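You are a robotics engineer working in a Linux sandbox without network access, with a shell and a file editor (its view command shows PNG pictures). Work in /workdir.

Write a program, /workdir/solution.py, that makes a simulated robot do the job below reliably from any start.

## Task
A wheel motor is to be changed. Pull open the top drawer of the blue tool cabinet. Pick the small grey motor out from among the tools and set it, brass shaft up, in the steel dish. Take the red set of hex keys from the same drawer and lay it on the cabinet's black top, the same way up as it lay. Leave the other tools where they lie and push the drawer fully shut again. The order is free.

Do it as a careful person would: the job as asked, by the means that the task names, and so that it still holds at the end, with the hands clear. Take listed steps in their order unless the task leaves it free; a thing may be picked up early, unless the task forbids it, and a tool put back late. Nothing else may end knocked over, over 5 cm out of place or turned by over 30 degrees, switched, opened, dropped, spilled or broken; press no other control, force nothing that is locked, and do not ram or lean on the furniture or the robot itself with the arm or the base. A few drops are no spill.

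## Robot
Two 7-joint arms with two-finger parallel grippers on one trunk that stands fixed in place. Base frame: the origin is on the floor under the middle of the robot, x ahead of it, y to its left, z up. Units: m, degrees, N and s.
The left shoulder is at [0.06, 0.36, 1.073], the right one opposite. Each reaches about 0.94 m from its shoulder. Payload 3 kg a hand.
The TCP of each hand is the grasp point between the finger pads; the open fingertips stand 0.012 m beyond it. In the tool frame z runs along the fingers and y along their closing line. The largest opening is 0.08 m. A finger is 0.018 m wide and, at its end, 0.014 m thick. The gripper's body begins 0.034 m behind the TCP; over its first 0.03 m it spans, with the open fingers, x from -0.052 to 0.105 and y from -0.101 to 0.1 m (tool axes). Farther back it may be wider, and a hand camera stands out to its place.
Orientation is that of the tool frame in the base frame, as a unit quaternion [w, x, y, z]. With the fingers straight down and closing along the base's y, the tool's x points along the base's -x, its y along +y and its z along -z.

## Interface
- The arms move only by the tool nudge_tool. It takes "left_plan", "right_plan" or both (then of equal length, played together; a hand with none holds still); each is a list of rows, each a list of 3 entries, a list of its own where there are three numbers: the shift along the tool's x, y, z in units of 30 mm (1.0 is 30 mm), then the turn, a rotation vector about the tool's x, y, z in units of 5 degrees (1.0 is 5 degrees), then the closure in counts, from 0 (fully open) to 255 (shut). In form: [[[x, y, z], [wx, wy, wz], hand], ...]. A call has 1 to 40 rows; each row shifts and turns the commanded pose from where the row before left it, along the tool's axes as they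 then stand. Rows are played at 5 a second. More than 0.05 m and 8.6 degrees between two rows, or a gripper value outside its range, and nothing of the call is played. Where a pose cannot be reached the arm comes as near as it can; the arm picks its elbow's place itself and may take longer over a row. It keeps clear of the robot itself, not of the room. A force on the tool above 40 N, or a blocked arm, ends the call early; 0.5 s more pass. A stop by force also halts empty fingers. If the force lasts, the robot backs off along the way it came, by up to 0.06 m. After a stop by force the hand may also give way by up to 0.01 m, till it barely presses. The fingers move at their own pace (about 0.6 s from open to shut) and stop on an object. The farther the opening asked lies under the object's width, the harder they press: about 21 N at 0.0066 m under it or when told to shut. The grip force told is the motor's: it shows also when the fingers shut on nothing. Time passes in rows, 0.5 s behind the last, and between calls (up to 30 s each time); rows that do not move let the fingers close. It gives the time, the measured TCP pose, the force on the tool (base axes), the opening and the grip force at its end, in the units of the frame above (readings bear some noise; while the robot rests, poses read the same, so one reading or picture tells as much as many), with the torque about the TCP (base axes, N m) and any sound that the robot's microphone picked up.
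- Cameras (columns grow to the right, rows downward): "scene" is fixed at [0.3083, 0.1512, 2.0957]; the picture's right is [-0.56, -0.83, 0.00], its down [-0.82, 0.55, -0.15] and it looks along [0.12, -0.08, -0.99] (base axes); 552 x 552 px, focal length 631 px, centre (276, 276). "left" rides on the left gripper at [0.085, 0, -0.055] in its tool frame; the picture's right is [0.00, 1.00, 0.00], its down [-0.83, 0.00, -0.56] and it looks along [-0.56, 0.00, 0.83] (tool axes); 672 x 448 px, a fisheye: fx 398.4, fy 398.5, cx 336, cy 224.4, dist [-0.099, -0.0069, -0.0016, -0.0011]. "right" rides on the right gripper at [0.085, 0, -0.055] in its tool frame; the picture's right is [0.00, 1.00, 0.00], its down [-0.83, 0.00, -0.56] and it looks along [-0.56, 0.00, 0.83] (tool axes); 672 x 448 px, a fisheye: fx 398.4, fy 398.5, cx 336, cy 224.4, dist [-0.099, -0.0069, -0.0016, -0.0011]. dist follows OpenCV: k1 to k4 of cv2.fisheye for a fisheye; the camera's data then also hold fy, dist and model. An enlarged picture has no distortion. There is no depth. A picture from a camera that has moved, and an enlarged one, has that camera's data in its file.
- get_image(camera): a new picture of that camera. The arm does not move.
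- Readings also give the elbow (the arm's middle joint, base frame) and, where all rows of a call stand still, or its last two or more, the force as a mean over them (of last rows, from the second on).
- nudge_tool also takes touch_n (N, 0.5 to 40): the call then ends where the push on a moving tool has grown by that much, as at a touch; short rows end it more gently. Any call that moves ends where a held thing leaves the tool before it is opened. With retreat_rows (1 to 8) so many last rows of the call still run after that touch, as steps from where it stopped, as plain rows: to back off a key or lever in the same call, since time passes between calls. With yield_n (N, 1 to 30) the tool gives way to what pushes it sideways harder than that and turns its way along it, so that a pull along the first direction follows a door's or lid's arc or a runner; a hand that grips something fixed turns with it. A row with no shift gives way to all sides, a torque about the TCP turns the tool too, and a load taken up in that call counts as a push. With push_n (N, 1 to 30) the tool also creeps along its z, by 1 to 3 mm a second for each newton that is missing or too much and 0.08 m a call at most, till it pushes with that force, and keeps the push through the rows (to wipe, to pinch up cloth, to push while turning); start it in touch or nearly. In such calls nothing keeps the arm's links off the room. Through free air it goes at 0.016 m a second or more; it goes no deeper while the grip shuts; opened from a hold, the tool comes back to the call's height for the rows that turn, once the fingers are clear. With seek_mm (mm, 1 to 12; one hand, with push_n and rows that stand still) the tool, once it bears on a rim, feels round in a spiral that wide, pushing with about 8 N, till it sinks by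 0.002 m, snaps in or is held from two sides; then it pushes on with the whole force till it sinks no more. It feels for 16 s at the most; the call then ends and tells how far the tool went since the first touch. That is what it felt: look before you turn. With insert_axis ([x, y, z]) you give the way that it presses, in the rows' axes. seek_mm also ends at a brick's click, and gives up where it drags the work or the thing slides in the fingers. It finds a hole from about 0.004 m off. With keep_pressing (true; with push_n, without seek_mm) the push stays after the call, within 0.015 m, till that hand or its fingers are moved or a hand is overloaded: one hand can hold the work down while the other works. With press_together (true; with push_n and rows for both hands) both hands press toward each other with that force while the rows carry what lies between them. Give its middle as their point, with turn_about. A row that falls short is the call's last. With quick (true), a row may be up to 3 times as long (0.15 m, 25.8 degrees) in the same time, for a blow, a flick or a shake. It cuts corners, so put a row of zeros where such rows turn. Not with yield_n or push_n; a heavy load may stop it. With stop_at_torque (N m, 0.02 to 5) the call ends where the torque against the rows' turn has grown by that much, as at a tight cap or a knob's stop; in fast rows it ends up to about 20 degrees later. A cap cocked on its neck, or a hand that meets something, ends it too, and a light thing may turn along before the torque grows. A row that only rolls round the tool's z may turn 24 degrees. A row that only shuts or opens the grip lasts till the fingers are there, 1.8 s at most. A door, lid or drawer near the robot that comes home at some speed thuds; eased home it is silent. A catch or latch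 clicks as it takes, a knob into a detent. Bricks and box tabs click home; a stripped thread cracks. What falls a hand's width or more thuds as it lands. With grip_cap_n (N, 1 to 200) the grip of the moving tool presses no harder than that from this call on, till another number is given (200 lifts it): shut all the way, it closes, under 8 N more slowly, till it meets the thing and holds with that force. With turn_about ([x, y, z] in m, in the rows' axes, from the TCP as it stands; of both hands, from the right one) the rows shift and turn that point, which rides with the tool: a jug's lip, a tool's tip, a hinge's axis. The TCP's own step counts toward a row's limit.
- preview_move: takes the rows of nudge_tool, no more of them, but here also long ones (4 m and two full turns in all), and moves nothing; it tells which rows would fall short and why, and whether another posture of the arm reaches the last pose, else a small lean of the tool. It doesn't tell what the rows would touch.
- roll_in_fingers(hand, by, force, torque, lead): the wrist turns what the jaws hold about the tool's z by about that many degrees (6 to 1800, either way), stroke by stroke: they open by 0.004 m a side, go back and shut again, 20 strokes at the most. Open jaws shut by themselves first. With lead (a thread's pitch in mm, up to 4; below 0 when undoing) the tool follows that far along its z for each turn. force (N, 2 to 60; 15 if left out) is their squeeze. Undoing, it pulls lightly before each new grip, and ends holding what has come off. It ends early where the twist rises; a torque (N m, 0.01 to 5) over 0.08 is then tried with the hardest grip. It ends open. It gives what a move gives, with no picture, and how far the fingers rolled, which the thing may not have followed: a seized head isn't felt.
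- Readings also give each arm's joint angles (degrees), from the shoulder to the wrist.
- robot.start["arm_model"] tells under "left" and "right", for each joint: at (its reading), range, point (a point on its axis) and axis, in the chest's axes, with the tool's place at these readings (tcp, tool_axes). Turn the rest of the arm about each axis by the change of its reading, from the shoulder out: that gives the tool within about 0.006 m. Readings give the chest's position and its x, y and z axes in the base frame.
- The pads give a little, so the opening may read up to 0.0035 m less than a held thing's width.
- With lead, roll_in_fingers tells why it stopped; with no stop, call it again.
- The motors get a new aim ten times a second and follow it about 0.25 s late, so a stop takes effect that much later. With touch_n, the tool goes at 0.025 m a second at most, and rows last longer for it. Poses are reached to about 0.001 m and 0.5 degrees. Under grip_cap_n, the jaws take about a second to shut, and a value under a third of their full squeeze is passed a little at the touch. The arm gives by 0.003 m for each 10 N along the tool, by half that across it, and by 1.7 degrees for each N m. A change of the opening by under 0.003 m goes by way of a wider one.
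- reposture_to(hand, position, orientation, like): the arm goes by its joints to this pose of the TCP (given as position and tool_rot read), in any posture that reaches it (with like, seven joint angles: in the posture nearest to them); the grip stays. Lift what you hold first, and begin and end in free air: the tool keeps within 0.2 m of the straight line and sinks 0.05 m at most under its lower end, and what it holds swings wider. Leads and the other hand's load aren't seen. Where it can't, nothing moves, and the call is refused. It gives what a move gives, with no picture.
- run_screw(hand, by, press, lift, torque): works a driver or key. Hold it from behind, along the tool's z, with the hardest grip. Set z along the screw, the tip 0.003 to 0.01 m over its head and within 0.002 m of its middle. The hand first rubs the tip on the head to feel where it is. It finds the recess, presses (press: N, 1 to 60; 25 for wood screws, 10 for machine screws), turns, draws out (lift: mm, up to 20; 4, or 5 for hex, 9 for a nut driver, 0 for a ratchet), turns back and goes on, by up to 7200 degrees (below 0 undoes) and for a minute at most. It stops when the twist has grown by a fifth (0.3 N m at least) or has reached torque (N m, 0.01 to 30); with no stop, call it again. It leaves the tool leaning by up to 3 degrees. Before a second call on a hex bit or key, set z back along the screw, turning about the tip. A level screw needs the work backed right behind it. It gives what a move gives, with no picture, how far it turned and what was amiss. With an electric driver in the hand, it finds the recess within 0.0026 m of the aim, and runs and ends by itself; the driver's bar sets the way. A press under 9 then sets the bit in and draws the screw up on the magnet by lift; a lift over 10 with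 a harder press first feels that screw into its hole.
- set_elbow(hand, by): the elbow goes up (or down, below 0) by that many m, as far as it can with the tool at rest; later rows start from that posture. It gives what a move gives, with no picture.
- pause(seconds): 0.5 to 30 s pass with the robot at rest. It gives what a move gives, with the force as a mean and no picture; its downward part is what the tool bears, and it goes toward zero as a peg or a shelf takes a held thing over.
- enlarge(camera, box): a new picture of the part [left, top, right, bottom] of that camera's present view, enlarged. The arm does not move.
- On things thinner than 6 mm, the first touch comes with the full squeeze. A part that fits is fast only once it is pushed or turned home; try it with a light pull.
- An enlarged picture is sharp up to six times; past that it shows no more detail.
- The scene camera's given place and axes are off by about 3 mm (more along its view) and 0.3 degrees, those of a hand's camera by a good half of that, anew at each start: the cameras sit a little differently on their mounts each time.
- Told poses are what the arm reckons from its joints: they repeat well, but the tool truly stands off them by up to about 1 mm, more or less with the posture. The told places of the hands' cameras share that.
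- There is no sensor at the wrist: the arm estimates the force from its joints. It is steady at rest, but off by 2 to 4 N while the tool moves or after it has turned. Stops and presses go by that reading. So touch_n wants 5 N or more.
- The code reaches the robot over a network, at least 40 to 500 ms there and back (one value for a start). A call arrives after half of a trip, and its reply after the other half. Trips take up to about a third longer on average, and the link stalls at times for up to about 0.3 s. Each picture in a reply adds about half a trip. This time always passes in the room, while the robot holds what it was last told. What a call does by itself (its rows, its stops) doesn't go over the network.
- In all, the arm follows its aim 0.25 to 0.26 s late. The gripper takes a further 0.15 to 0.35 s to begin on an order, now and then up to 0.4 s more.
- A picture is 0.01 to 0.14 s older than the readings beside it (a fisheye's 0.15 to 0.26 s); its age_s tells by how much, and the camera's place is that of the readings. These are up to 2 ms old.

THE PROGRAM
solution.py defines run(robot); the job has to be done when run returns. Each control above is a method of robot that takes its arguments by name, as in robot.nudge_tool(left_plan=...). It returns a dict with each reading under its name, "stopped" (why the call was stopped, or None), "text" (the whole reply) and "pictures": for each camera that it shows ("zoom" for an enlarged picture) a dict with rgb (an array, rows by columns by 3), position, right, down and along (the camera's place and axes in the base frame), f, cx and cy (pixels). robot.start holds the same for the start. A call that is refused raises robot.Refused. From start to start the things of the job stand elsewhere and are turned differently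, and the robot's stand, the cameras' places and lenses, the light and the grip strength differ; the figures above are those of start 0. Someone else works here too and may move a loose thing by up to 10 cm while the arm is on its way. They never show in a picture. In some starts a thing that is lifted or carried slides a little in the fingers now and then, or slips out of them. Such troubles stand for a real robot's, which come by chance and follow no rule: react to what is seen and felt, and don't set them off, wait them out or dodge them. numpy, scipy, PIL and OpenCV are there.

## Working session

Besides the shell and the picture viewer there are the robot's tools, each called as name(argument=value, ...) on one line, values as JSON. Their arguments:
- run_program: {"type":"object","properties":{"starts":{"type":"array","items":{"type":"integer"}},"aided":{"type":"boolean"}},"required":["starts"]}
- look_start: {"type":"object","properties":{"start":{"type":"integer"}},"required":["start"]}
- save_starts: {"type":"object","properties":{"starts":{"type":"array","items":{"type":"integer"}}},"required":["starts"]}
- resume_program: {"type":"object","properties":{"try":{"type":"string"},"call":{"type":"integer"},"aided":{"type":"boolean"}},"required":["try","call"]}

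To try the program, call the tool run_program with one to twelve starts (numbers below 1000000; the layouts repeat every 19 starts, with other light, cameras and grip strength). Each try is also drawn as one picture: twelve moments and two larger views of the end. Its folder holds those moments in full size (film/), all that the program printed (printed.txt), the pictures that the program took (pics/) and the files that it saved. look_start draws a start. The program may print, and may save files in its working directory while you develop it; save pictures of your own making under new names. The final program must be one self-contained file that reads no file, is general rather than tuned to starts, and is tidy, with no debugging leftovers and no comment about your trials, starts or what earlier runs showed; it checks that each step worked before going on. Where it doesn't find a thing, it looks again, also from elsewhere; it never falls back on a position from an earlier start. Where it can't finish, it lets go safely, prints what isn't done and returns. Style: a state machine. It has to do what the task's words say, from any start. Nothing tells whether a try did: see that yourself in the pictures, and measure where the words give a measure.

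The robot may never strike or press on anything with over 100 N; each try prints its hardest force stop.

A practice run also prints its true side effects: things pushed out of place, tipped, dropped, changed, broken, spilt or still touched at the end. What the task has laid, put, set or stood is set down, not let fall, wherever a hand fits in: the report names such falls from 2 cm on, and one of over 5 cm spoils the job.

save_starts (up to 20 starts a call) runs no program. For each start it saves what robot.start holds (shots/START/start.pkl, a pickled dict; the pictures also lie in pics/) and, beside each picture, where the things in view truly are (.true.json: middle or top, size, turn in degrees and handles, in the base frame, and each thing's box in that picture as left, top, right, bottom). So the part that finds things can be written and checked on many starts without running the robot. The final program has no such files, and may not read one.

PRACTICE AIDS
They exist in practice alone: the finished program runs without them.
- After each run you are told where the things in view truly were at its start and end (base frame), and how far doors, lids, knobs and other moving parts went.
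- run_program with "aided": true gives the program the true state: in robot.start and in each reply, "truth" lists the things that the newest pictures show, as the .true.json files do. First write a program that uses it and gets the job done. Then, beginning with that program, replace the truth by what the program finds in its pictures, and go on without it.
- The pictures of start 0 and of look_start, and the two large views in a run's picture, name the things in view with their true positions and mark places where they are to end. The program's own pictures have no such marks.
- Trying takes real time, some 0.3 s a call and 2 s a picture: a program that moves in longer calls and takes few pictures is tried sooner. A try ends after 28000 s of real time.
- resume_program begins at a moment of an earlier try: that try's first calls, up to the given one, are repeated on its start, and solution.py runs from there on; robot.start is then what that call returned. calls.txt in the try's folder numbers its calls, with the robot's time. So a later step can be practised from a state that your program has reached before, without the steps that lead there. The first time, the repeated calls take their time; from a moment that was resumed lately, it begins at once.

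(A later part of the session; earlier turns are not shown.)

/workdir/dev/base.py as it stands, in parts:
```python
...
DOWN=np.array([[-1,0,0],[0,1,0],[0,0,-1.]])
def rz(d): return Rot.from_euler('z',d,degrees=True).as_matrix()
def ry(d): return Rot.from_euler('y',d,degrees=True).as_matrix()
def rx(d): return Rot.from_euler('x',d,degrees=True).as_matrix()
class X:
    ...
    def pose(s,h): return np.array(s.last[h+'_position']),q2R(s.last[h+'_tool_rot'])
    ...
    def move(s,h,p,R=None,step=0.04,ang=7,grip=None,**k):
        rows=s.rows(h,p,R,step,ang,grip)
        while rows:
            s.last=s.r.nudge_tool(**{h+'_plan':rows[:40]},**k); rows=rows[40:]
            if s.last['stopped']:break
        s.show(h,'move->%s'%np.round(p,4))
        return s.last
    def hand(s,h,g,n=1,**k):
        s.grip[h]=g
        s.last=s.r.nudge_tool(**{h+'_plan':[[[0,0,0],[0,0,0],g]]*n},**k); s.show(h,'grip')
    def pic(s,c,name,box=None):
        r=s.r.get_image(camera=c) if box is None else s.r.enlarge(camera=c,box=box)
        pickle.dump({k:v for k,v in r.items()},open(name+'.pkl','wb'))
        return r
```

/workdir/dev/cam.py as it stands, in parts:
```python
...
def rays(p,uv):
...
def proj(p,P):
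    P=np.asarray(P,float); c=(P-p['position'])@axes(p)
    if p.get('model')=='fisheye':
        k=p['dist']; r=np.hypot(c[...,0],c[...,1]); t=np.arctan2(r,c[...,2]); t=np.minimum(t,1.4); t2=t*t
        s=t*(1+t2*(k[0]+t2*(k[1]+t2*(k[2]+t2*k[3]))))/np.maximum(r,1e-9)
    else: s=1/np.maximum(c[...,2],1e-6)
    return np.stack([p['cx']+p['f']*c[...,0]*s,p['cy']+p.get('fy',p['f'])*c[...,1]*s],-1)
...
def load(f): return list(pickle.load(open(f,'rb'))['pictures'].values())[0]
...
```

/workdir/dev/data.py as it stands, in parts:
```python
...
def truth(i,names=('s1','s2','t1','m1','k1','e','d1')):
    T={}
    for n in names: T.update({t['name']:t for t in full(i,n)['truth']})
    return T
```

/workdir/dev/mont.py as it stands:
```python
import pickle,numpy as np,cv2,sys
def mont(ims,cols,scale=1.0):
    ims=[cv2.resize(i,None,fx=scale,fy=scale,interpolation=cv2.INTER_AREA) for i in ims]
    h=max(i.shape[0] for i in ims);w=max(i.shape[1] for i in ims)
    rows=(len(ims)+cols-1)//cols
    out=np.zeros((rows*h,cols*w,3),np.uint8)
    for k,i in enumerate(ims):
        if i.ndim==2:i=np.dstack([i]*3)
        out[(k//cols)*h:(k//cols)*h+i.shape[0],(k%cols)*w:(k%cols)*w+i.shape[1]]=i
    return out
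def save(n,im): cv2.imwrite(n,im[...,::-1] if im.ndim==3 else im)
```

resume_program(try="005_start0", call=14, aided=true)

```text
start 0: the program ran to its end; ended at 54 s after 14 calls; force stops 0; side effects: motor is still touched; picture: runs/007_start0/film.png
truly, at the start (base frame, m): top tool cabinet drawer middle [0.761, 0.1, 0.872], slid to 0.0 (shut 0.0, open 0.375); weigh dish top [0.755, 0.209, 0.971], turned -173.0 degrees; tool cabinet top top [0.86, 0.1, 0.96], turned -90.0 degrees; weighing dish middle [0.755, 0.209, 0.977], turned -173.0 degrees; ring binder middle [0.92, 0.38, 1.119], turned -90.0 degrees
truly, at the end (base frame, m): top tool cabinet drawer middle [0.4, 0.1, 0.872], slid to 0.3609 (shut 0.0, open 0.375); spare wheel motor middle [0.5, 0.001, 1.256], turned -20.0 degrees; weigh dish top [0.755, 0.209, 0.971], turned -173.0 degrees; hex key set middle [0.368, -0.077, 0.866], turned 116.0 degrees; tool cabinet top top [0.86, 0.1, 0.96], turned -90.0 degrees; motor shaft middle [0.501, 0.004, 1.274], turned to 0.0 degrees (shut 0.0, open 360.0); pliers middle [0.495, 0.249, 0.86], turned -90.0 degrees; tape measure middle [0.462, 0.0, 0.886], turned 180.0 degrees; weighing dish middle [0.755, 0.209, 0.977], turned -173.0 degrees; flat screwdriver middle [0.402, 0.25, 0.867], turned -90.0 degrees; cross screwdriver middle [0.342, 0.25, 0.867], turned -90.0 degrees; torch middle [0.552, -0.05, 0.874], turned -90.0 degrees
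truly, parts that move: top tool cabinet drawer slides from 0 (shut) to 375 (open) mm: 0 at the start, 0 to 361 on the way, 360.9 at the end; motor shaft turns from 0 (shut) to 360 (open) degrees: 0 at the start, 0 to 0 on the way, 0 at the end; second tool cabinet drawer slides from 0 (shut) to 375 (open) mm: 0 at the start, 0 to 0 on the way, 0 at the end
 [38.3, -4.3, 14.1, 135.0, 0.9, 49.0, 45.7] el [0.0911, -0.3102, 1.394] stop None []
move->[0.36  0.029 0.92 ] t 35.3 right [0.3604, 0.0289, 0.9197] [0.0, -0.053, 0.999, 0.002] F [-0.7, 0.4, -0.9] M [-0.26, -0.14, 0.06] op 0.0711 0.1 J [37.9, 4.3, 14.3, 138.6, -1.5, 37.2, 47.3] el [0.1291, -0.28, 1.3819] stop None []
move->[0.36  0.029 0.866] t 38.0 right [0.3594, 0.0288, 0.8791] [-0.002, -0.053, 0.999, 0.002] F [0.5, -1.3, 0.6] M [0.22, 0.13, 0.08] op 0.0711 0.0 J [38.1, 9.6, 13.8, 139.3, -3.9, 31.4, 49.1] el [0.1521, -0.263, 1.371] stop stopped in row 6 (right hand): the force on the tool changed by as much as was asked; the commanded pose now lies on the row's line, as far along as the tool got []
, 13.8, 139.3, -3.9, 31.4, 49.1]
right_elbow: [0.1521, -0.263, 1.371]
right joints allow a turn about the tool's z of: [70.0, -300.0]
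chest position: [-0.0001, 0.0001, 1.073]
chest axes: [[1.0, 0.0, 0.0], [0.0, 1.0, 0.0], [0.0, 0.0, 1.0]]
stopped in row 6 (right hand): the force on the tool changed by as much as was asked; the commanded pose now lies on the row's line, as far along as the tool got
grip t 40.3 right [0.3594, 0.0287, 0.8792] [-0.001, -0.053, 0.999, 0.001] F [0.7, -1.7, 0.2] M [0.26, 0.05, 0.08] op 0.0452 21.0 J [38.2, 9.6, 13.8, 139.3, -4.1, 31.4, 49.2] el [0.1509, -0.2632, 1.3711] stop None []
move->[0.36  0.029 1.   ] t 42.4 right [0.3604, 0.029, 1.0005] [-0.001, -0.053, 0.999, 0.001] F [0.5, -0.4, -0.9] M [0.21, 0.01, -0.11] op 0.0452 21.2 J [37.3, -4.5, 14.9, 134.9, 1.8, 49.5, 44.9] el [0.09, -0.3101, 1.3941] stop None []
move->[0.5    0.2568 1.1605] t 47.9 left [0.4989, 0.2573, 1.1602] [0.625, 0.329, -0.331, 0.625] F [-1.8, -2.3, 3.3] M [0.08, 0.16, 0.08] op 0.0802 0.1 J [-2.5, 7.0, -13.2, 140.5, 99.4, 127.8, 40.5] el [0.1769, 0.384, 1.377] stop None []
move->[0.5    0.1568 1.1605] t 49.2 left [0.4995, 0.1568, 1.1608] [0.626, 0.332, -0.331, 0.623] F [-1.4, -1.8, 2.9] M [0.07, 0.18, 0.13] op 0.0802 0.1 J [4.6, 4.9, -5.7, 142.5, 109.6, 119.2, 38.3] el [0.1688, 0.359, 1.381] stop None []
move->[0.5 0.  1.2] t 52.3 right [0.4995, 0.0005, 1.2004] [0.0, -0.705, 0.709, -0.002] F [-1.3, 0.9, -6.1] M [-0.29, 0.1, 0.08] op 0.0452 20.7 J [32.9, 1.1, 6.6, 98.1, -0.3, 80.9, -50.1] el [0.1289, -0.3041, 1.3869] stop None []
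move->[0.5  0.   1.27] t 53.9 right [0.4999, 0.0004, 1.2699] [-0.003, -0.574, 0.819, -0.003] F [-0.9, 1.4, -5.1] M [-0.39, -0.07, 0.28] op 0.0452 20.8 J [32.9, 3.3, 6.8, 85.1, -0.7, 91.9, -30.4] el [0.139, -0.2981, 1.384] stop None []
```

```bash
cd /workdir; python3 -c "
import sys;sys.path.insert(0,'dev')
from mont import *;from cam import *
ims=[load(f'runs/007_start0/{n}.pkl') for n in ('g0','g1','o0','o2')]
save('dev/m.png',mont([i['rgb'] for i in ims],2,0.85))
"
```

```text
(no output)
```

View /workdir/dev/m.png

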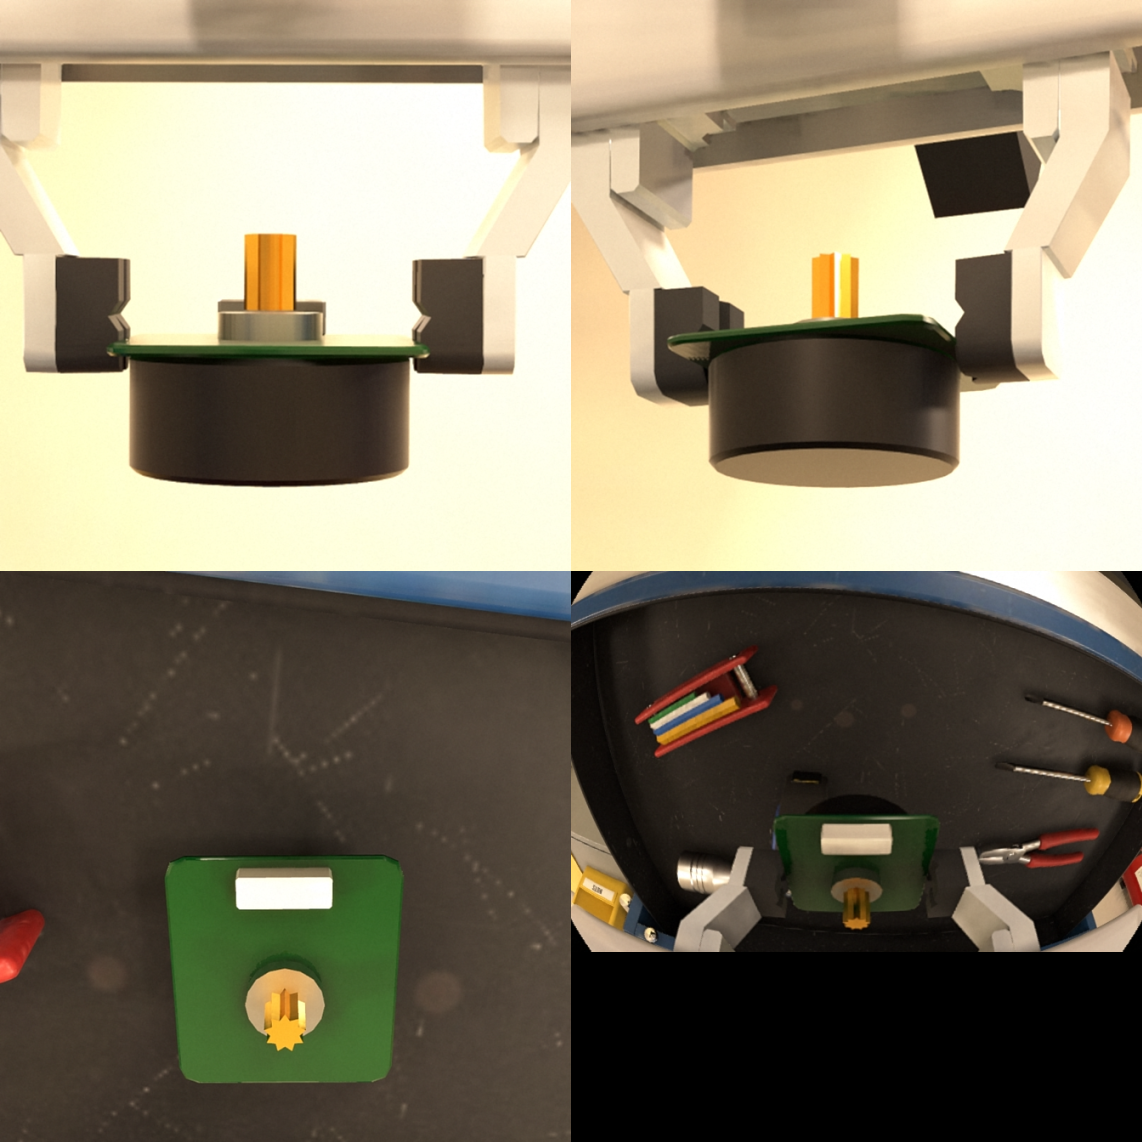

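```bash
cd /workdir; cat dev/base.py > solution.py; cat >> solution.py <<'E'
def run(robot):
    x=X(robot); x.show=lambda *a:None
    def probe(tag,p,d,R=DOWN,h='right',hi=0.99):
        p=np.array(p,float)
        x.move(h,[p[0],p[1],hi],R,grip=255); x.move(h,p,R,step=0.02)
        r=x.move(h,p+d,R,step=0.002,touch_n=5)
        print(tag,r[h+'_position'],r[h+'_contact_force'],bool(r['stopped']))
        x.move(h,p,R,step=0.02);x.move(h,[p[0],p[1],hi],R)
    probe('side top',[0.48,-0.203,0.95],[0,0,-0.06])
    probe('side in',[0.48,-0.16,0.895],[0,-0.04,0])
    probe('body on side',[0.48,-0.14,0.895],[0,0,-0.04])
    probe('floor',[0.45,0.11,0.89],[0,0,-0.04],rz(90)@DOWN)
    probe('front inner top',[0.2995,0.09,0.95],[0,0,-0.06],rz(180)@DOWN if 0 else DOWN)
    probe('panel top',[0.28,0.09,0.96],[0,0,-0.06])
    probe('body on panel',[0.36,0.09,0.92],[0,0,-0.05],rz(90)@DOWN)
    x.move('right',[0.36,0.09,0.99],rz(170)@DOWN)
    probe('box on panel',[0.33,0.09,0.92],[0,0,-0.05],rz(180)@DOWN)
    probe('box beside panel',[0.346,0.09,0.92],[0,0,-0.05],rz(180)@DOWN)
    x.move('right',[0.36,0.09,1.0],rz(90)@DOWN)
    x.move('right',[0.3,-0.6,1.25],rz(-40)@DOWN)
    x.move('left',[0.5,0.3,1.15],DOWN)
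    probe('left side in',[0.5,0.36,0.90],[0,0.04,0],h='left',hi=1.05)
    probe('dish floor',[0.755,0.209,1.0],[0,0,-0.04],h='left',hi=1.05)
    probe('mat',[0.72,0.09,1.0],[0,0,-0.04],h='left',hi=1.05)
E
```

```text
(no output)
```

resume_program(try="005_start0", call=14, aided=true)

```text
start 0: the program ran to its end; ended at 164 s after 64 calls; force stops 0; side effects: none; picture: runs/008_start0/film.png
truly, at the start (base frame, m): top tool cabinet drawer middle [0.761, 0.1, 0.872], slid to 0.0 (shut 0.0, open 0.375); weigh dish top [0.755, 0.209, 0.971], turned -173.0 degrees; tool cabinet top top [0.86, 0.1, 0.96], turned -90.0 degrees; weighing dish middle [0.755, 0.209, 0.977], turned -173.0 degrees; ring binder middle [0.92, 0.38, 1.119], turned -90.0 degrees
truly, at the end (base frame, m): top tool cabinet drawer middle [0.401, 0.1, 0.872], slid to 0.3607 (shut 0.0, open 0.375); spare wheel motor middle [0.36, 0.029, 0.865], turned -84.0 degrees; weigh dish top [0.755, 0.209, 0.971], turned -173.0 degrees; hex key set middle [0.368, -0.077, 0.866], turned 116.0 degrees; weighing dish middle [0.755, 0.209, 0.977], turned -173.0 degrees; second tool cabinet drawer middle [0.761, 0.1, 0.779], slid to 0.0 (shut 0.0, open 0.375); torch middle [0.552, -0.05, 0.874], turned -90.0 degrees; solder reel middle [0.95, -0.1, 0.972], turned 180.0 degrees; tape measure middle [0.462, 0.0, 0.886], turned 180.0 degrees; pliers middle [0.495, 0.249, 0.86], turned -90.0 degrees; ring binder middle [0.92, 0.38, 1.119], turned -90.0 degrees; third tool cabinet drawer middle [0.761, 0.1, 0.685], slid to 0.0 (shut 0.0, open 0.375); solder reel middle [1.0, -0.17, 0.972], turned 180.0 degrees; flat screwdriver middle [0.402, 0.25, 0.867], turned -90.0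 degrees
truly, parts that move: top tool cabinet drawer slides from 0 (shut) to 375 (open) mm: 0 at the start, 0 to 361 on the way, 360.7 at the end; motor shaft turns from 0 (shut) to 360 (open) degrees: 0 at the start, 0 to 0 on the way, -0 at the end; second tool cabinet drawer slides from 0 (shut) to 375 (open) mm: 0 at the start, 0 to 0 on the way, 0 at the end; third tool cabinet drawer slides from 0 (shut) to 375 (open) mm: 0 at the start, 0 to 0 on the way, 0 at the end; fourth tool cabinet drawer slides from 0 (shut) to 375 (open) mm: 0 at the start, 0 to 0 on the way, 0 at the end
side top [0.481, -0.203, 0.9231] [0.3, -2.4, 1.0] True
side in [0.4807, -0.1805, 0.8962] [-0.1, -0.1, 0.7] True
body on side [0.4807, -0.1395, 0.8764] [-0.9, 0.8, 0.0] True
floor [0.4504, 0.1098, 0.8697] [0.2, 0.6, 0.6] True
front inner top [0.2992, 0.0904, 0.8964] [1.7, 0.0, 0.5] True
panel top [0.2793, 0.0904, 0.9431] [0.0, -0.8, 0.7] True
body on panel [0.36, 0.0907, 0.8964] [0.4, 1.1, 1.0] True
box on panel [0.3304, 0.0903, 0.8856] [0.2, 0.4, -0.2] True
box beside panel [0.3472, 0.0901, 0.8708] [0.2, -1.7, 0.2] False
left side in [0.5007, 0.3822, 0.8997] [-1.4, -0.5, -0.6] True
dish floor [0.7557, 0.2096, 0.9834] [-0.5, 1.3, 2.0] True
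mat [0.7192, 0.0898, 0.9724] [-0.7, 0.3, 2.3] True
```

```bash
cd /workdir; python3 -c "
import sys;sys.path.insert(0,'dev')
from mont import *;from cam import *;from data import *
ims=[pic(i,n)['rgb'] for i in (1,4,11,17) for n in ('s1','t1','m1')]
save('dev/m.png',mont(ims,3,0.8))
"
```

```text
(no output)
```

View /workdir/dev/m.png

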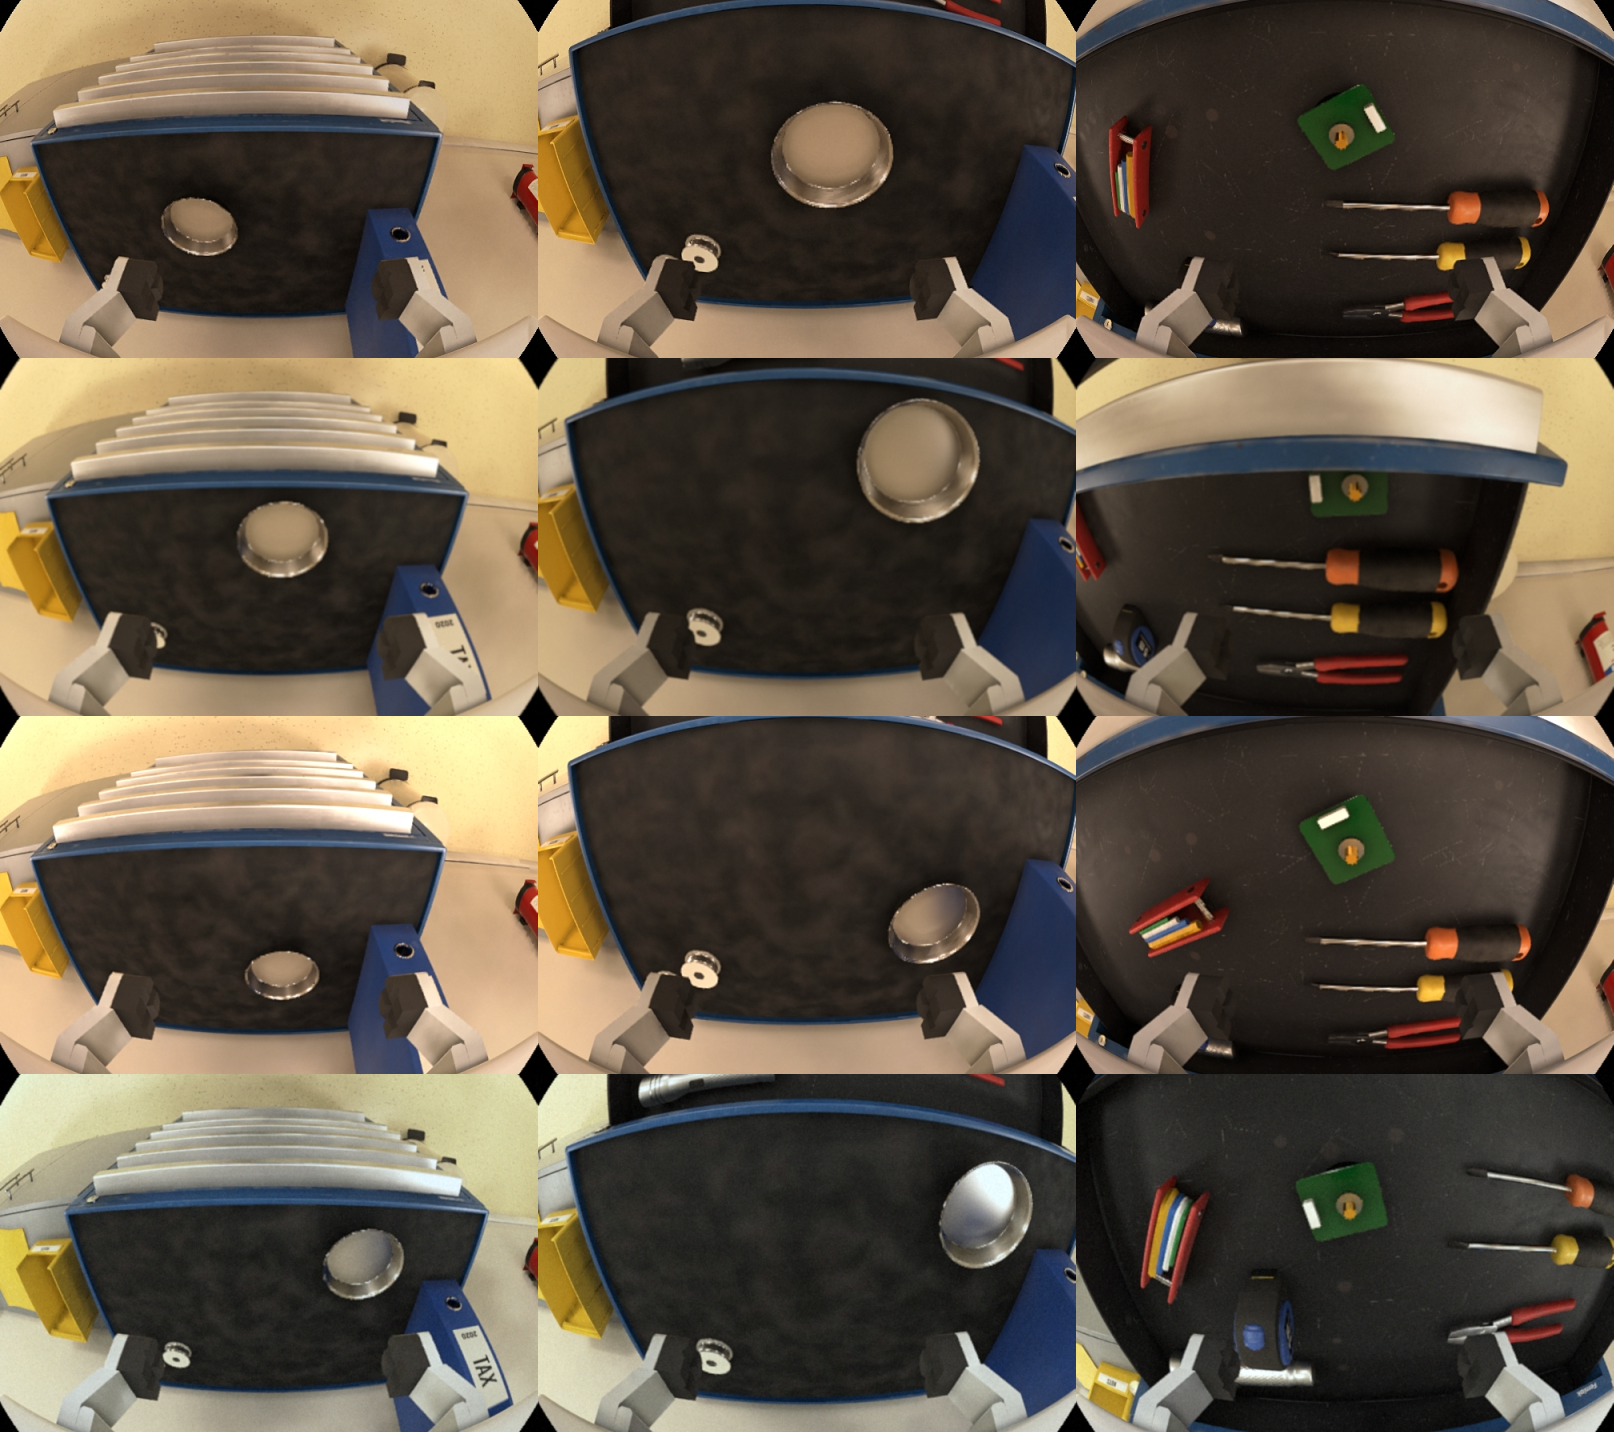

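```bash
cd /workdir; cat >> dev/base.py <<'E'
def lookat(cam,target,downhint):
    a=np.array(target,float)-cam;a/=np.linalg.norm(a)
    d=np.array(downhint,float);d-=a*(d@a);d/=np.linalg.norm(d)
    r=np.cross(d,a)
    C=np.array([[0,1,0],[-0.8275,0,-0.5615],[-0.5615,0,0.8275]]).T
    R=np.c_[r,d,a]@C.T
    R=Rot.from_matrix(R).as_matrix()
    return np.array(cam)-R@[0.085,0,-0.055],R
E
cat dev/base.py dev/cam.py > solution.py; cat >> solution.py <<'E'
def run(robot):
    x=X(robot); x.show=lambda *a:None
    def zoom(c,name,P,w):
        p=robot.get_image(camera=c)['pictures'][c];u,v=proj(p,P)
        v=np.clip(v,w,448-w)
        x.pic(c,name,[int(u-w),int(v-w),int(u+w),int(v+w)])
    x.move('right',[0.42,0,1.0],DOWN); zoom('right','t0',[0.462,0,0.886],100)
    x.move('right',[0.462,-0.06,0.97],rz(90)@DOWN); zoom('right','t1',[0.462,0,0.886],100)
    x.move('right',[0.368,-0.077,1.03],rz(26)@ry(30)@DOWN); zoom('right','k0',[0.368,-0.077,0.87],110)
    x.move('right',[0.368,-0.077,0.96],rz(26)@ry(25)@DOWN,grip=80)
    x.move('right',[0.368,-0.077,0.96],rz(206-0)@DOWN if 0 else rz(26)@DOWN)
    x.move('right',[0.368,-0.077,0.96],rz(116)@rx(-20)@DOWN,grip=60)
    print(x.pose('right'))
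    x.move('right',[0.368,-0.077,0.88],None,step=0.004,touch_n=5);print(x.last['right_position'],x.last['stopped'])
    x.hand('right',255);print(x.last['right_opening'])
    x.move('right',[0.368,-0.077,1.0],None,step=0.01)
    x.move('right',[0.5,0,1.2],rz(0)@DOWN);print(x.last['right_opening'],x.last['right_contact_force'])
    x.pic('right','h')
    p,R=lookat(np.array([0.5,0.25,1.2]),[0.5,-0.1,1.2],[0,0,-1])
    x.move('left',p+[0,0.1,0],R); x.move('left',p,R)
    zoom('left','k1',[0.5,0,1.19],110)
    x.move('right',[0.5,0,1.22],rx(70)@DOWN)
    zoom('left','k2',[0.5,0.01,1.22],110)
E
```

```text
(no output)
```

resume_program(try="005_start0", call=14, aided=true)

```text
start 0: the program ran to its end; ended at 70 s after 24 calls; force stops 0; side effects: none; picture: runs/009_start0/film.png
truly, at the start (base frame, m): top tool cabinet drawer middle [0.761, 0.1, 0.872], slid to 0.0 (shut 0.0, open 0.375); weigh dish top [0.755, 0.209, 0.971], turned -173.0 degrees; tool cabinet top top [0.86, 0.1, 0.96], turned -90.0 degrees; weighing dish middle [0.755, 0.209, 0.977], turned -173.0 degrees; ring binder middle [0.92, 0.38, 1.119], turned -90.0 degrees
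truly, at the end (base frame, m): top tool cabinet drawer middle [0.401, 0.1, 0.872], slid to 0.3607 (shut 0.0, open 0.375); spare wheel motor middle [0.36, 0.029, 0.865], turned -84.0 degrees; weigh dish top [0.755, 0.209, 0.971], turned -173.0 degrees; hex key set middle [0.368, -0.077, 0.866], turned 116.0 degrees; tool cabinet top top [0.86, 0.1, 0.96], turned -90.0 degrees; pliers middle [0.495, 0.249, 0.86], turned -90.0 degrees; tape measure middle [0.462, 0.0, 0.886], turned 180.0 degrees; weighing dish middle [0.755, 0.209, 0.977], turned -173.0 degrees; flat screwdriver middle [0.402, 0.25, 0.867], turned -90.0 degrees; cross screwdriver middle [0.342, 0.25, 0.867], turned -90.0 degrees; torch middle [0.552, -0.05, 0.874], turned -90.0 degrees
truly, parts that move: top tool cabinet drawer slides from 0 (shut) to 375 (open) mm: 0 at the start, 0 to 361 on the way, 360.7 at the end; motor shaft turns from 0 (shut) to 360 (open) degrees: 0 at the start, 0 to 0 on the way, 0 at the end; second tool cabinet drawer slides from 0 (shut) to 375 (open) mm: 0 at the start, 0 to 0 on the way, 0 at the end; third tool cabinet drawer slides from 0 (shut) to 375 (open) mm: 0 at the start, 0 to 0 on the way, 0 at the end
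(array([ 0.3681, -0.0762,  0.9599]), array([[ 0.43851044, -0.84316727,  0.31109091],
       [-0.89870241, -0.41390401,  0.14497396],
       [ 0.00652448, -0.34315075, -0.93925768]]))
[0.3672, -0.0771, 0.9299] stopped in row 10 (right hand): the force on the tool changed by as much as was asked; the commanded pose now lies on the row's line, as far along as the tool got
0.0
0.0 [1.0, -1.1, 6.6]
```

```bash
cd /workdir; cat dev/base.py dev/cam.py > solution.py; cat >> solution.py <<'E'
def run(robot):
    x=X(robot); x.show=lambda *a:None
    def zoom(c,name,P,w):
        p=robot.get_image(camera=c)['pictures'][c];u,v=proj(p,P)
        v=np.clip(v,w,448-w)
        x.pic(c,name,[int(u-w),int(v-w),int(u+w),int(v+w)])
    x.move('right',[0.412,-0.133,0.93],rz(-24)@ry(10)@DOWN,grip=60)
    x.move('right',[0.412,-0.133,0.87],None,step=0.004,touch_n=5);print(x.last['right_position'],x.last['stopped'])
    print(robot.pause(seconds=1)['right_contact_force'])
    x.hand('right',255);print(x.last['right_opening'])
    x.move('right',[0.412,-0.133,1.0],None,step=0.01)
    print(robot.pause(seconds=1)['right_contact_force'])
    x.move('right',[0.5,0,1.2],ry(10)@DOWN);print(x.last['right_opening'],x.last['right_contact_force'])
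    x.pic('right','h')
    p,R=lookat(np.array([0.5,0.25,1.2]),[0.5,-0.1,1.2],[0,0,-1])
    x.move('left',p+[0,0.1,0],R); x.move('left',p,R)
    zoom('left','k1',[0.5,0,1.19],110)
    x.move('right',[0.5,0,1.22],rx(70)@ry(10)@DOWN)
    zoom('left','k2',[0.5,0.01,1.22],110)
E
```

```text
(no output)
```

resume_program(try="004_start1", call=14, aided=true)

```text
start 1: the program ran to its end; ended at 60 s after 15 calls; force stops 0; side effects: hex key set tipped; hex key set is still touched; picture: runs/010_start1/film.png
truly, at the start (base frame, m): top tool cabinet drawer middle [0.761, 0.0, 0.872], slid to 0.0 (shut 0.0, open 0.375); weigh dish top [0.787, -0.025, 0.971], turned -159.0 degrees; tool cabinet top top [0.86, 0.0, 0.96], turned -90.0 degrees; weighing dish middle [0.787, -0.025, 0.977], turned -159.0 degrees; ring binder middle [0.92, 0.28, 1.119], turned -90.0 degrees
truly, at the end (base frame, m): top tool cabinet drawer middle [0.4, 0.0, 0.872], slid to 0.3614 (shut 0.0, open 0.375); spare wheel motor middle [0.374, 0.066, 0.865], turned -150.0 degrees; weigh dish top [0.787, -0.025, 0.971], turned -159.0 degrees; hex key set middle [0.499, 0.004, 1.218], turned -180.0 degrees; tool cabinet top top [0.86, 0.0, 0.96], turned -90.0 degrees; flat screwdriver middle [0.506, 0.15, 0.867], turned -90.0 degrees; cross screwdriver middle [0.446, 0.15, 0.867], turned -90.0 degrees; pliers middle [0.598, 0.149, 0.86], turned -90.0 degrees; motor shaft middle [0.376, 0.063, 0.882], turned to 0.0 degrees (shut 0.0, open 360.0); tape measure middle [0.566, -0.1, 0.886], turned 180.0 degrees; weighing dish middle [0.787, -0.025, 0.977], turned -159.0 degrees; torch middle [0.656, -0.15, 0.874], turned -90.0 degrees; ring binder middle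 [0.92, 0.28, 1.119], turned -90.0 degrees
truly, parts that move: top tool cabinet drawer slides from 0 (shut) to 375 (open) mm: 0 at the start, 0 to 361.4 on the way, 361.4 at the end; second tool cabinet drawer slides from 0 (shut) to 375 (open) mm: 0 at the start, 0 to 0 on the way, 0 at the end; third tool cabinet drawer slides from 0 (shut) to 375 (open) mm: 0 at the start, 0 to 0 on the way, 0 at the end; fourth tool cabinet drawer slides from 0 (shut) to 375 (open) mm: 0 at the start, 0 to 0 on the way, 0 at the end; motor shaft turns from 0 (shut) to 360 (open) degrees: 0 at the start, 0 to 0 on the way, 0 at the end
[0.4131, -0.1327, 0.8708] None
[-0.4, 1.0, -0.1]
0.0357
[-1.1, 0.3, -2.2]
0.0357 [0.3, 0.4, -1.4]
```

```bash
cd /workdir; python3 -c "
import sys;sys.path.insert(0,'dev')
from mont import *;from cam import *
ims=[load(f'runs/009_start0/{n}.pkl') for n in ('t0','t1','k0')]+[load(f'runs/010_start1/{n}.pkl') for n in ('k1','k2','h')]
save('dev/m.png',mont([i['rgb'] for i in ims],3,0.75))
"
```

```text
(no output)
```

View /workdir/dev/m.png

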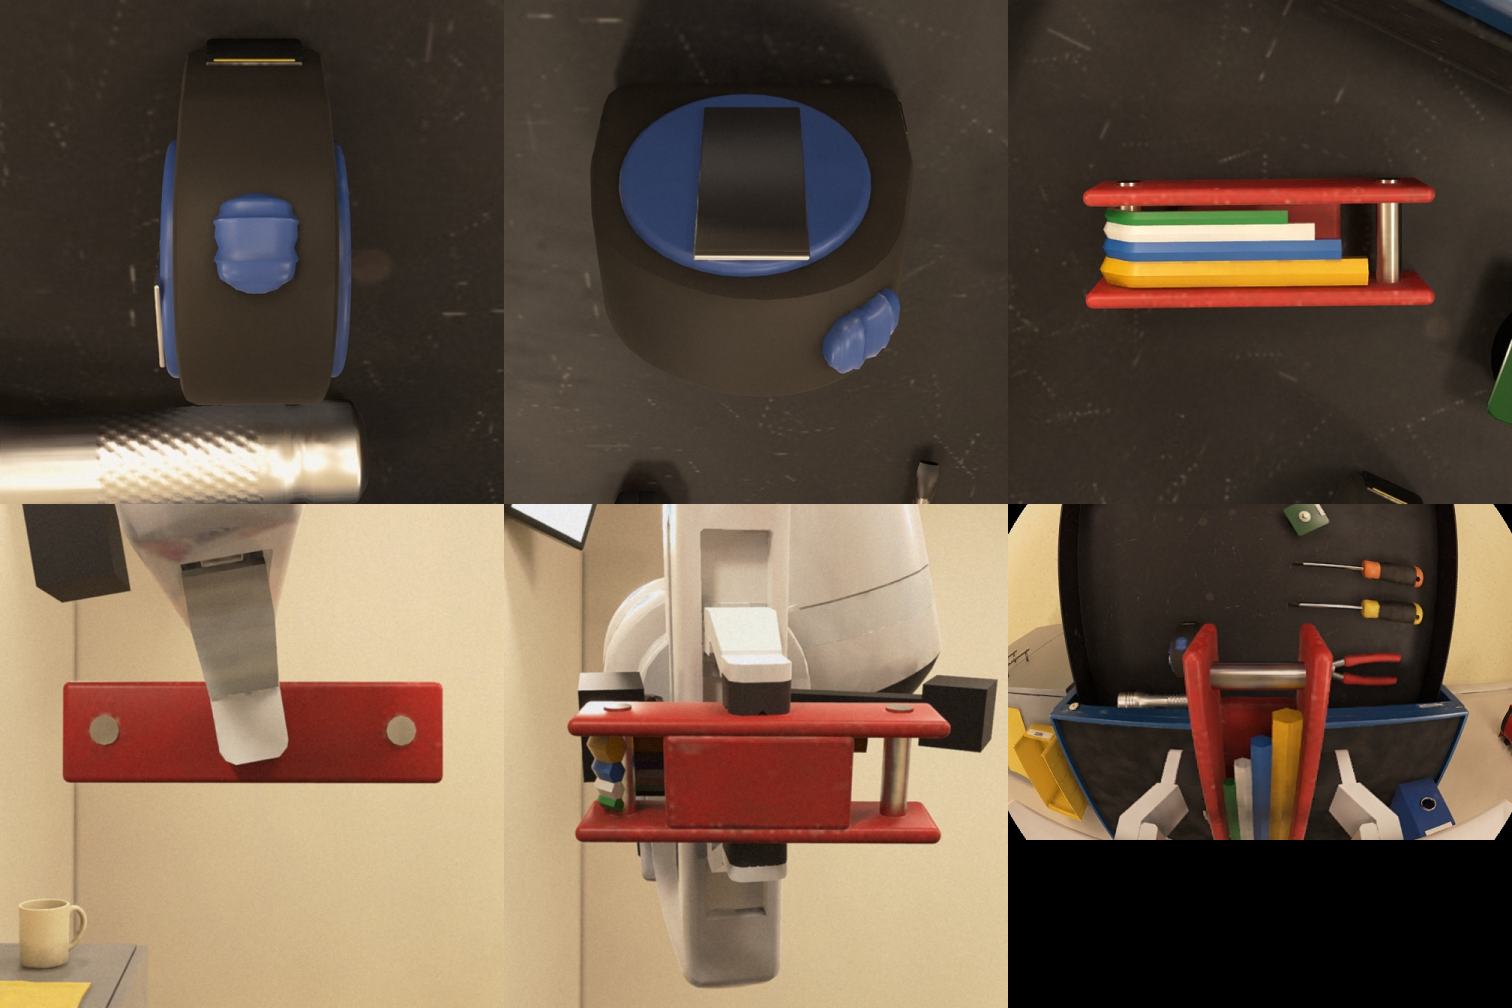

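```bash
cd /workdir; cat > dev/t2.py <<'E'
import sys;sys.path.insert(0,'dev')
from mont import *;from cam import *;from base import *;from data import *
np.set_printoptions(precision=4,suppress=True,linewidth=200)
def loc(f,name,uv,ax,val,off=(0,0),sc=0.75):
    r=pickle.load(open(f,'rb'));p=list(r['pictures'].values())[0]
    t=[t for t in r['truth'] if t['name']==name][0]
    R=rz(t['yaw']);c=np.array(t['centre'])
    d=rays(p,(np.array(uv,float)-off)/sc)@R;o=(p['position']-c)@R
    return np.round((o+d*((val-o[ax])/d[:,ax])[:,None])*1000,1).tolist()
f='runs/009_start0/k0.pkl';n='hex key set'
print('plates',loc(f,n,[(1085,186),(1434,186),(1085,205),(1434,204),(1087,290),(1433,287),(1087,308),(1433,305)],2,0.014))
print('keys',loc(f,n,[(1105,211),(1288,211),(1288,224),(1315,240),(1341,259),(1368,284),(1102,286)],2,0.010))
print('spacer,bolt',loc(f,n,[(1340,220)],2,-0.004),loc(f,n,[(1379,240),(1400,240)],2,0.0))
n='tape measure';f='runs/009_start0/t1.pkl'
print('disc',loc(f,n,[(619,186),(871,186),(745,94),(745,276),(704,107),(800,107),(696,258),(809,258)],1,0.015,(504,0)))
print('body',loc(f,n,[(591,186),(912,186),(750,298),(612,85),(895,85)],1,0.012,(504,0)))
print('button',loc(f,n,[(824,352),(898,298),(845,372),(860,330)],1,0.0,(504,0)))
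f='runs/009_start0/t0.pkl'
print('button',loc(f,n,[(214,245),(298,245),(256,195),(256,293)],2,0.028))
print('w',loc(f,n,[(177,245),(333,245)],2,0.025),loc(f,n,[(160,245),(351,245)],2,0.018))
n='spare wheel motor';f='runs/007_start0/o0.pkl'
print('board',loc(f,n,[(165,858),(403,857),(180,1082),(393,1082)],2,0.007,(0,571),0.85))
print('conn',loc(f,n,[(236,877),(332,877),(237,909),(332,909)],2,0.013,(0,571),0.85))
print('hub',loc(f,n,[(246,1003),(324,1003)],2,0.012,(0,571),0.85),loc(f,n,[(265,1033),(306,1033)],2,0.023,(0,571),0.85))
p=load('runs/007_start0/g0.pkl');s=pickle.load(open('runs/007_start0/p0.pkl','rb'))
print((onz(p,np.array([(130,470),(409,470),(130,358),(125,346),(270,311),(270,234),(245,270),(296,270)])/0.85,0.003,1)-s['right_position']+[0,0,0.8792]))
for i in range(18):
    T=truth(i);p=pic(i,'d1');im=cv2.GaussianBlur(p['rgb'],(0,0),0.8)
    def col(n,l):
        t=T[n];u,v=proj(p,np.array(t['centre'])+rz(t['yaw'])@l);return im[int(round(v)),int(round(u))]
    hx,cy,_=T['top tool cabinet drawer']['handles'][0]
    c2=lambda P:im[tuple(np.round(proj(p,P)[::-1]).astype(int))]
    print(i,'grn',col('spare wheel motor',[0.015,0,0.007]),'red',col('hex key set',[0,0.016,0.012]),'yel',col('hex key set',[0,0.009,0.01]),col('hex key set',[0,-0.009,0.01]),'btn',col('tape measure',[0.018,0,0.028]),'org',col('cross screwdriver',[-0.005,0,0.012]),'floor',c2([hx+0.25,cy+0.0,0.852]),'panel',c2([hx+0.043,cy,0.93]),'hdl',c2([hx+0.02,cy,0.93]))
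E
python3 dev/t2.py
```

```text
plates [[244.5, 16.4, 14.0], [346.9, 15.8, 14.0], [244.9, 10.7, 14.0], [347.4, 10.4, 14.0], [247.2, -14.7, 14.0], [349.5, -14.3, 14.0], [247.5, -20.1, 14.0], [350.0, -19.8, 14.0]]
keys [[255.1, 8.3, 10.0], [309.8, 8.0, 10.0], [310.1, 4.1, 10.0], [318.6, -0.8, 10.0], [326.9, -6.6, 10.0], [335.7, -14.3, 10.0], [255.7, -14.5, 10.0]]
spacer,bolt [[344.2, 2.9, -4.0]] [[351.6, -2.8, 0.0], [358.1, -2.9, 0.0]]
disc [[-29.0, 15.0, 2.7], [24.2, 15.0, 2.5], [-2.7, 15.0, -29.2], [-2.2, 15.0, 26.9], [-12.3, 15.0, -24.2], [10.3, 15.0, -24.2], [-11.6, 15.0, 22.5], [10.1, 15.0, 22.4]]
body [[-35.7, 12.0, -0.5], [33.6, 12.0, -0.7], [-1.2, 12.0, 29.5], [-36.0, 12.0, -36.7], [34.7, 12.0, -36.9]]
button [[13.0, 0.0, 32.5], [29.0, 0.0, 19.5], [16.7, 0.0, 36.9], [20.4, 0.0, 27.4]]
button [[21.4, 7.4, 28.0], [21.5, -8.2, 28.0], [32.6, -0.4, 28.0], [9.9, -0.4, 28.0]]
w [[19.2, 14.6, 25.0], [19.2, -15.0, 25.0]] [[14.0, 18.7, 18.0], [14.1, -19.3, 18.0]]
board [[22.4, -23.4, 7.0], [-22.4, -23.6, 7.0], [22.6, 25.7, 7.0], [-23.7, 25.7, 7.0]]
conn [[8.8, -21.8, 13.0], [-8.9, -21.8, 13.0], [8.8, -15.7, 13.0], [-9.1, -15.7, 13.0]]
hub [[7.6, 4.3, 12.0], [-8.1, 4.3, 12.0]] [[3.6, 5.2, 23.0], [-4.3, 5.2, 23.0]]
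[[ 0.024   0.0025  0.8501]
 [-0.0196  0.0025  0.8503]
 [ 0.0241  0.0025  0.8676]
 [ 0.0249  0.0025  0.8695]
 [ 0.0022  0.0025  0.875 ]
 [ 0.0023  0.0025  0.8871]
 [ 0.0062  0.0025  0.8814]
 [-0.0018  0.0025  0.8815]]
0 grn [34 54 23] red [144  57  45] yel [125 137  93] [172 109  28] btn [ 70  80 112] org [221 111  57] floor [46 39 32] panel [ 69  86 108] hdl [254 242 218]
1 grn [ 91 101  67] red [135  49  32] yel [215 202 168] [201 128  55] btn [ 83  90 125] org [234 133  76] floor [53 44 36] panel [ 80  93 114] hdl [240 231 223]
2 grn [48 66 37] red [85 36 28] yel [69 76 38] [189 133  33] btn [ 62  73 105] org [211 110  54] floor [47 41 34] panel [ 71  84 103] hdl [232 219 201]
3 grn [ 93 106  75] red [117  28  22] yel [120  57  38] [172 131  68] btn [ 78  88 125] org [218 119  64] floor [48 42 38] panel [ 85  96 116] hdl [236 234 220]
4 grn [71 83 54] red [132  47  35] yel [80 79 42] [197 141  57] btn [ 66  73 100] org [210 110  56] floor [45 39 32] panel [ 97  98 104] hdl [248 243 223]
5 grn [51 76 40] red [139  43  32] yel [75 69 32] [202 144  44] btn [ 76  88 127] org [217 118  60] floor [49 42 35] panel [ 79  95 115] hdl [238 231 214]
6 grn [38 69 29] red [118  50  40] yel [ 92 105  58] [215 152  43] btn [ 88  98 136] org [233 122  61] floor [52 45 39] panel [ 73  90 115] hdl [252 237 216]
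7 grn [31 63 24] red [153  60  47] yel [171 172 137] [194 131  55] btn [ 81  90 129] org [218 123  74] floor [46 39 33] panel [ 78  93 117] hdl [232 230 217]
8 grn [39 78 29] red [164  58  47] yel [107 109  66] [238 190  93] btn [ 81  94 131] org [239 136  70] floor [57 50 41] panel [ 92 113 135] hdl [255 253 247]
9 grn [40 72 29] red [172  61  48] yel [ 91 108  64] [204 143  44] btn [ 86  95 136] org [222 121  64] floor [50 41 34] panel [ 84  98 119] hdl [223 218 212]
10 grn [33 70 27] red [152  65  55] yel [89 99 54] [202 152  59] btn [ 64  72 105] org [219 120  61] floor [54 46 41] panel [101 102 111] hdl [235 238 243]
11 grn [133 140  99] red [160  66  44] yel [228 239 199] [226 124  40] btn [ 89 100 145] org [254 136  65] floor [66 56 48] panel [136 137 149] hdl [255 255 255]
12 grn [37 61 28] red [140  52  40] yel [82 74 42] [173 120  39] btn [53 58 83] org [190  93  46] floor [45 39 34] panel [ 90  95 107] hdl [252 237 220]
13 grn [49 77 39] red [207  96  81] yel [208 224 184] [251 190  86] btn [ 95 110 157] org [254 169  92] floor [67 60 51] panel [105 133 165] hdl [255 255 255]
14 grn [44 77 36] red [174  76  64] yel [ 91 121  72] [219 156  42] btn [ 87 104 152] org [241 134  70] floor [56 51 45] panel [ 88 112 144] hdl [254 254 254]
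15 grn [38 65 29] red [167  70  56] yel [141 151 108] [234 180  92] btn [ 66  75 110] org [231 127  68] floor [55 46 39] panel [ 80  95 117] hdl [244 227 209]
16 grn [39 68 31] red [113  56  35] yel [218 211 181] [160  75  22] btn [55 58 83] org [230 121  64] floor [52 44 40] panel [ 97 108 130] hdl [255 255 248]
17 grn [37 70 34] red [133  44  39] yel [107  68  43] [187 155  76] btn [ 84 107 163] org [219 127  70] floor [48 48 44] panel [ 74 105 143] hdl [252 254 255]
```

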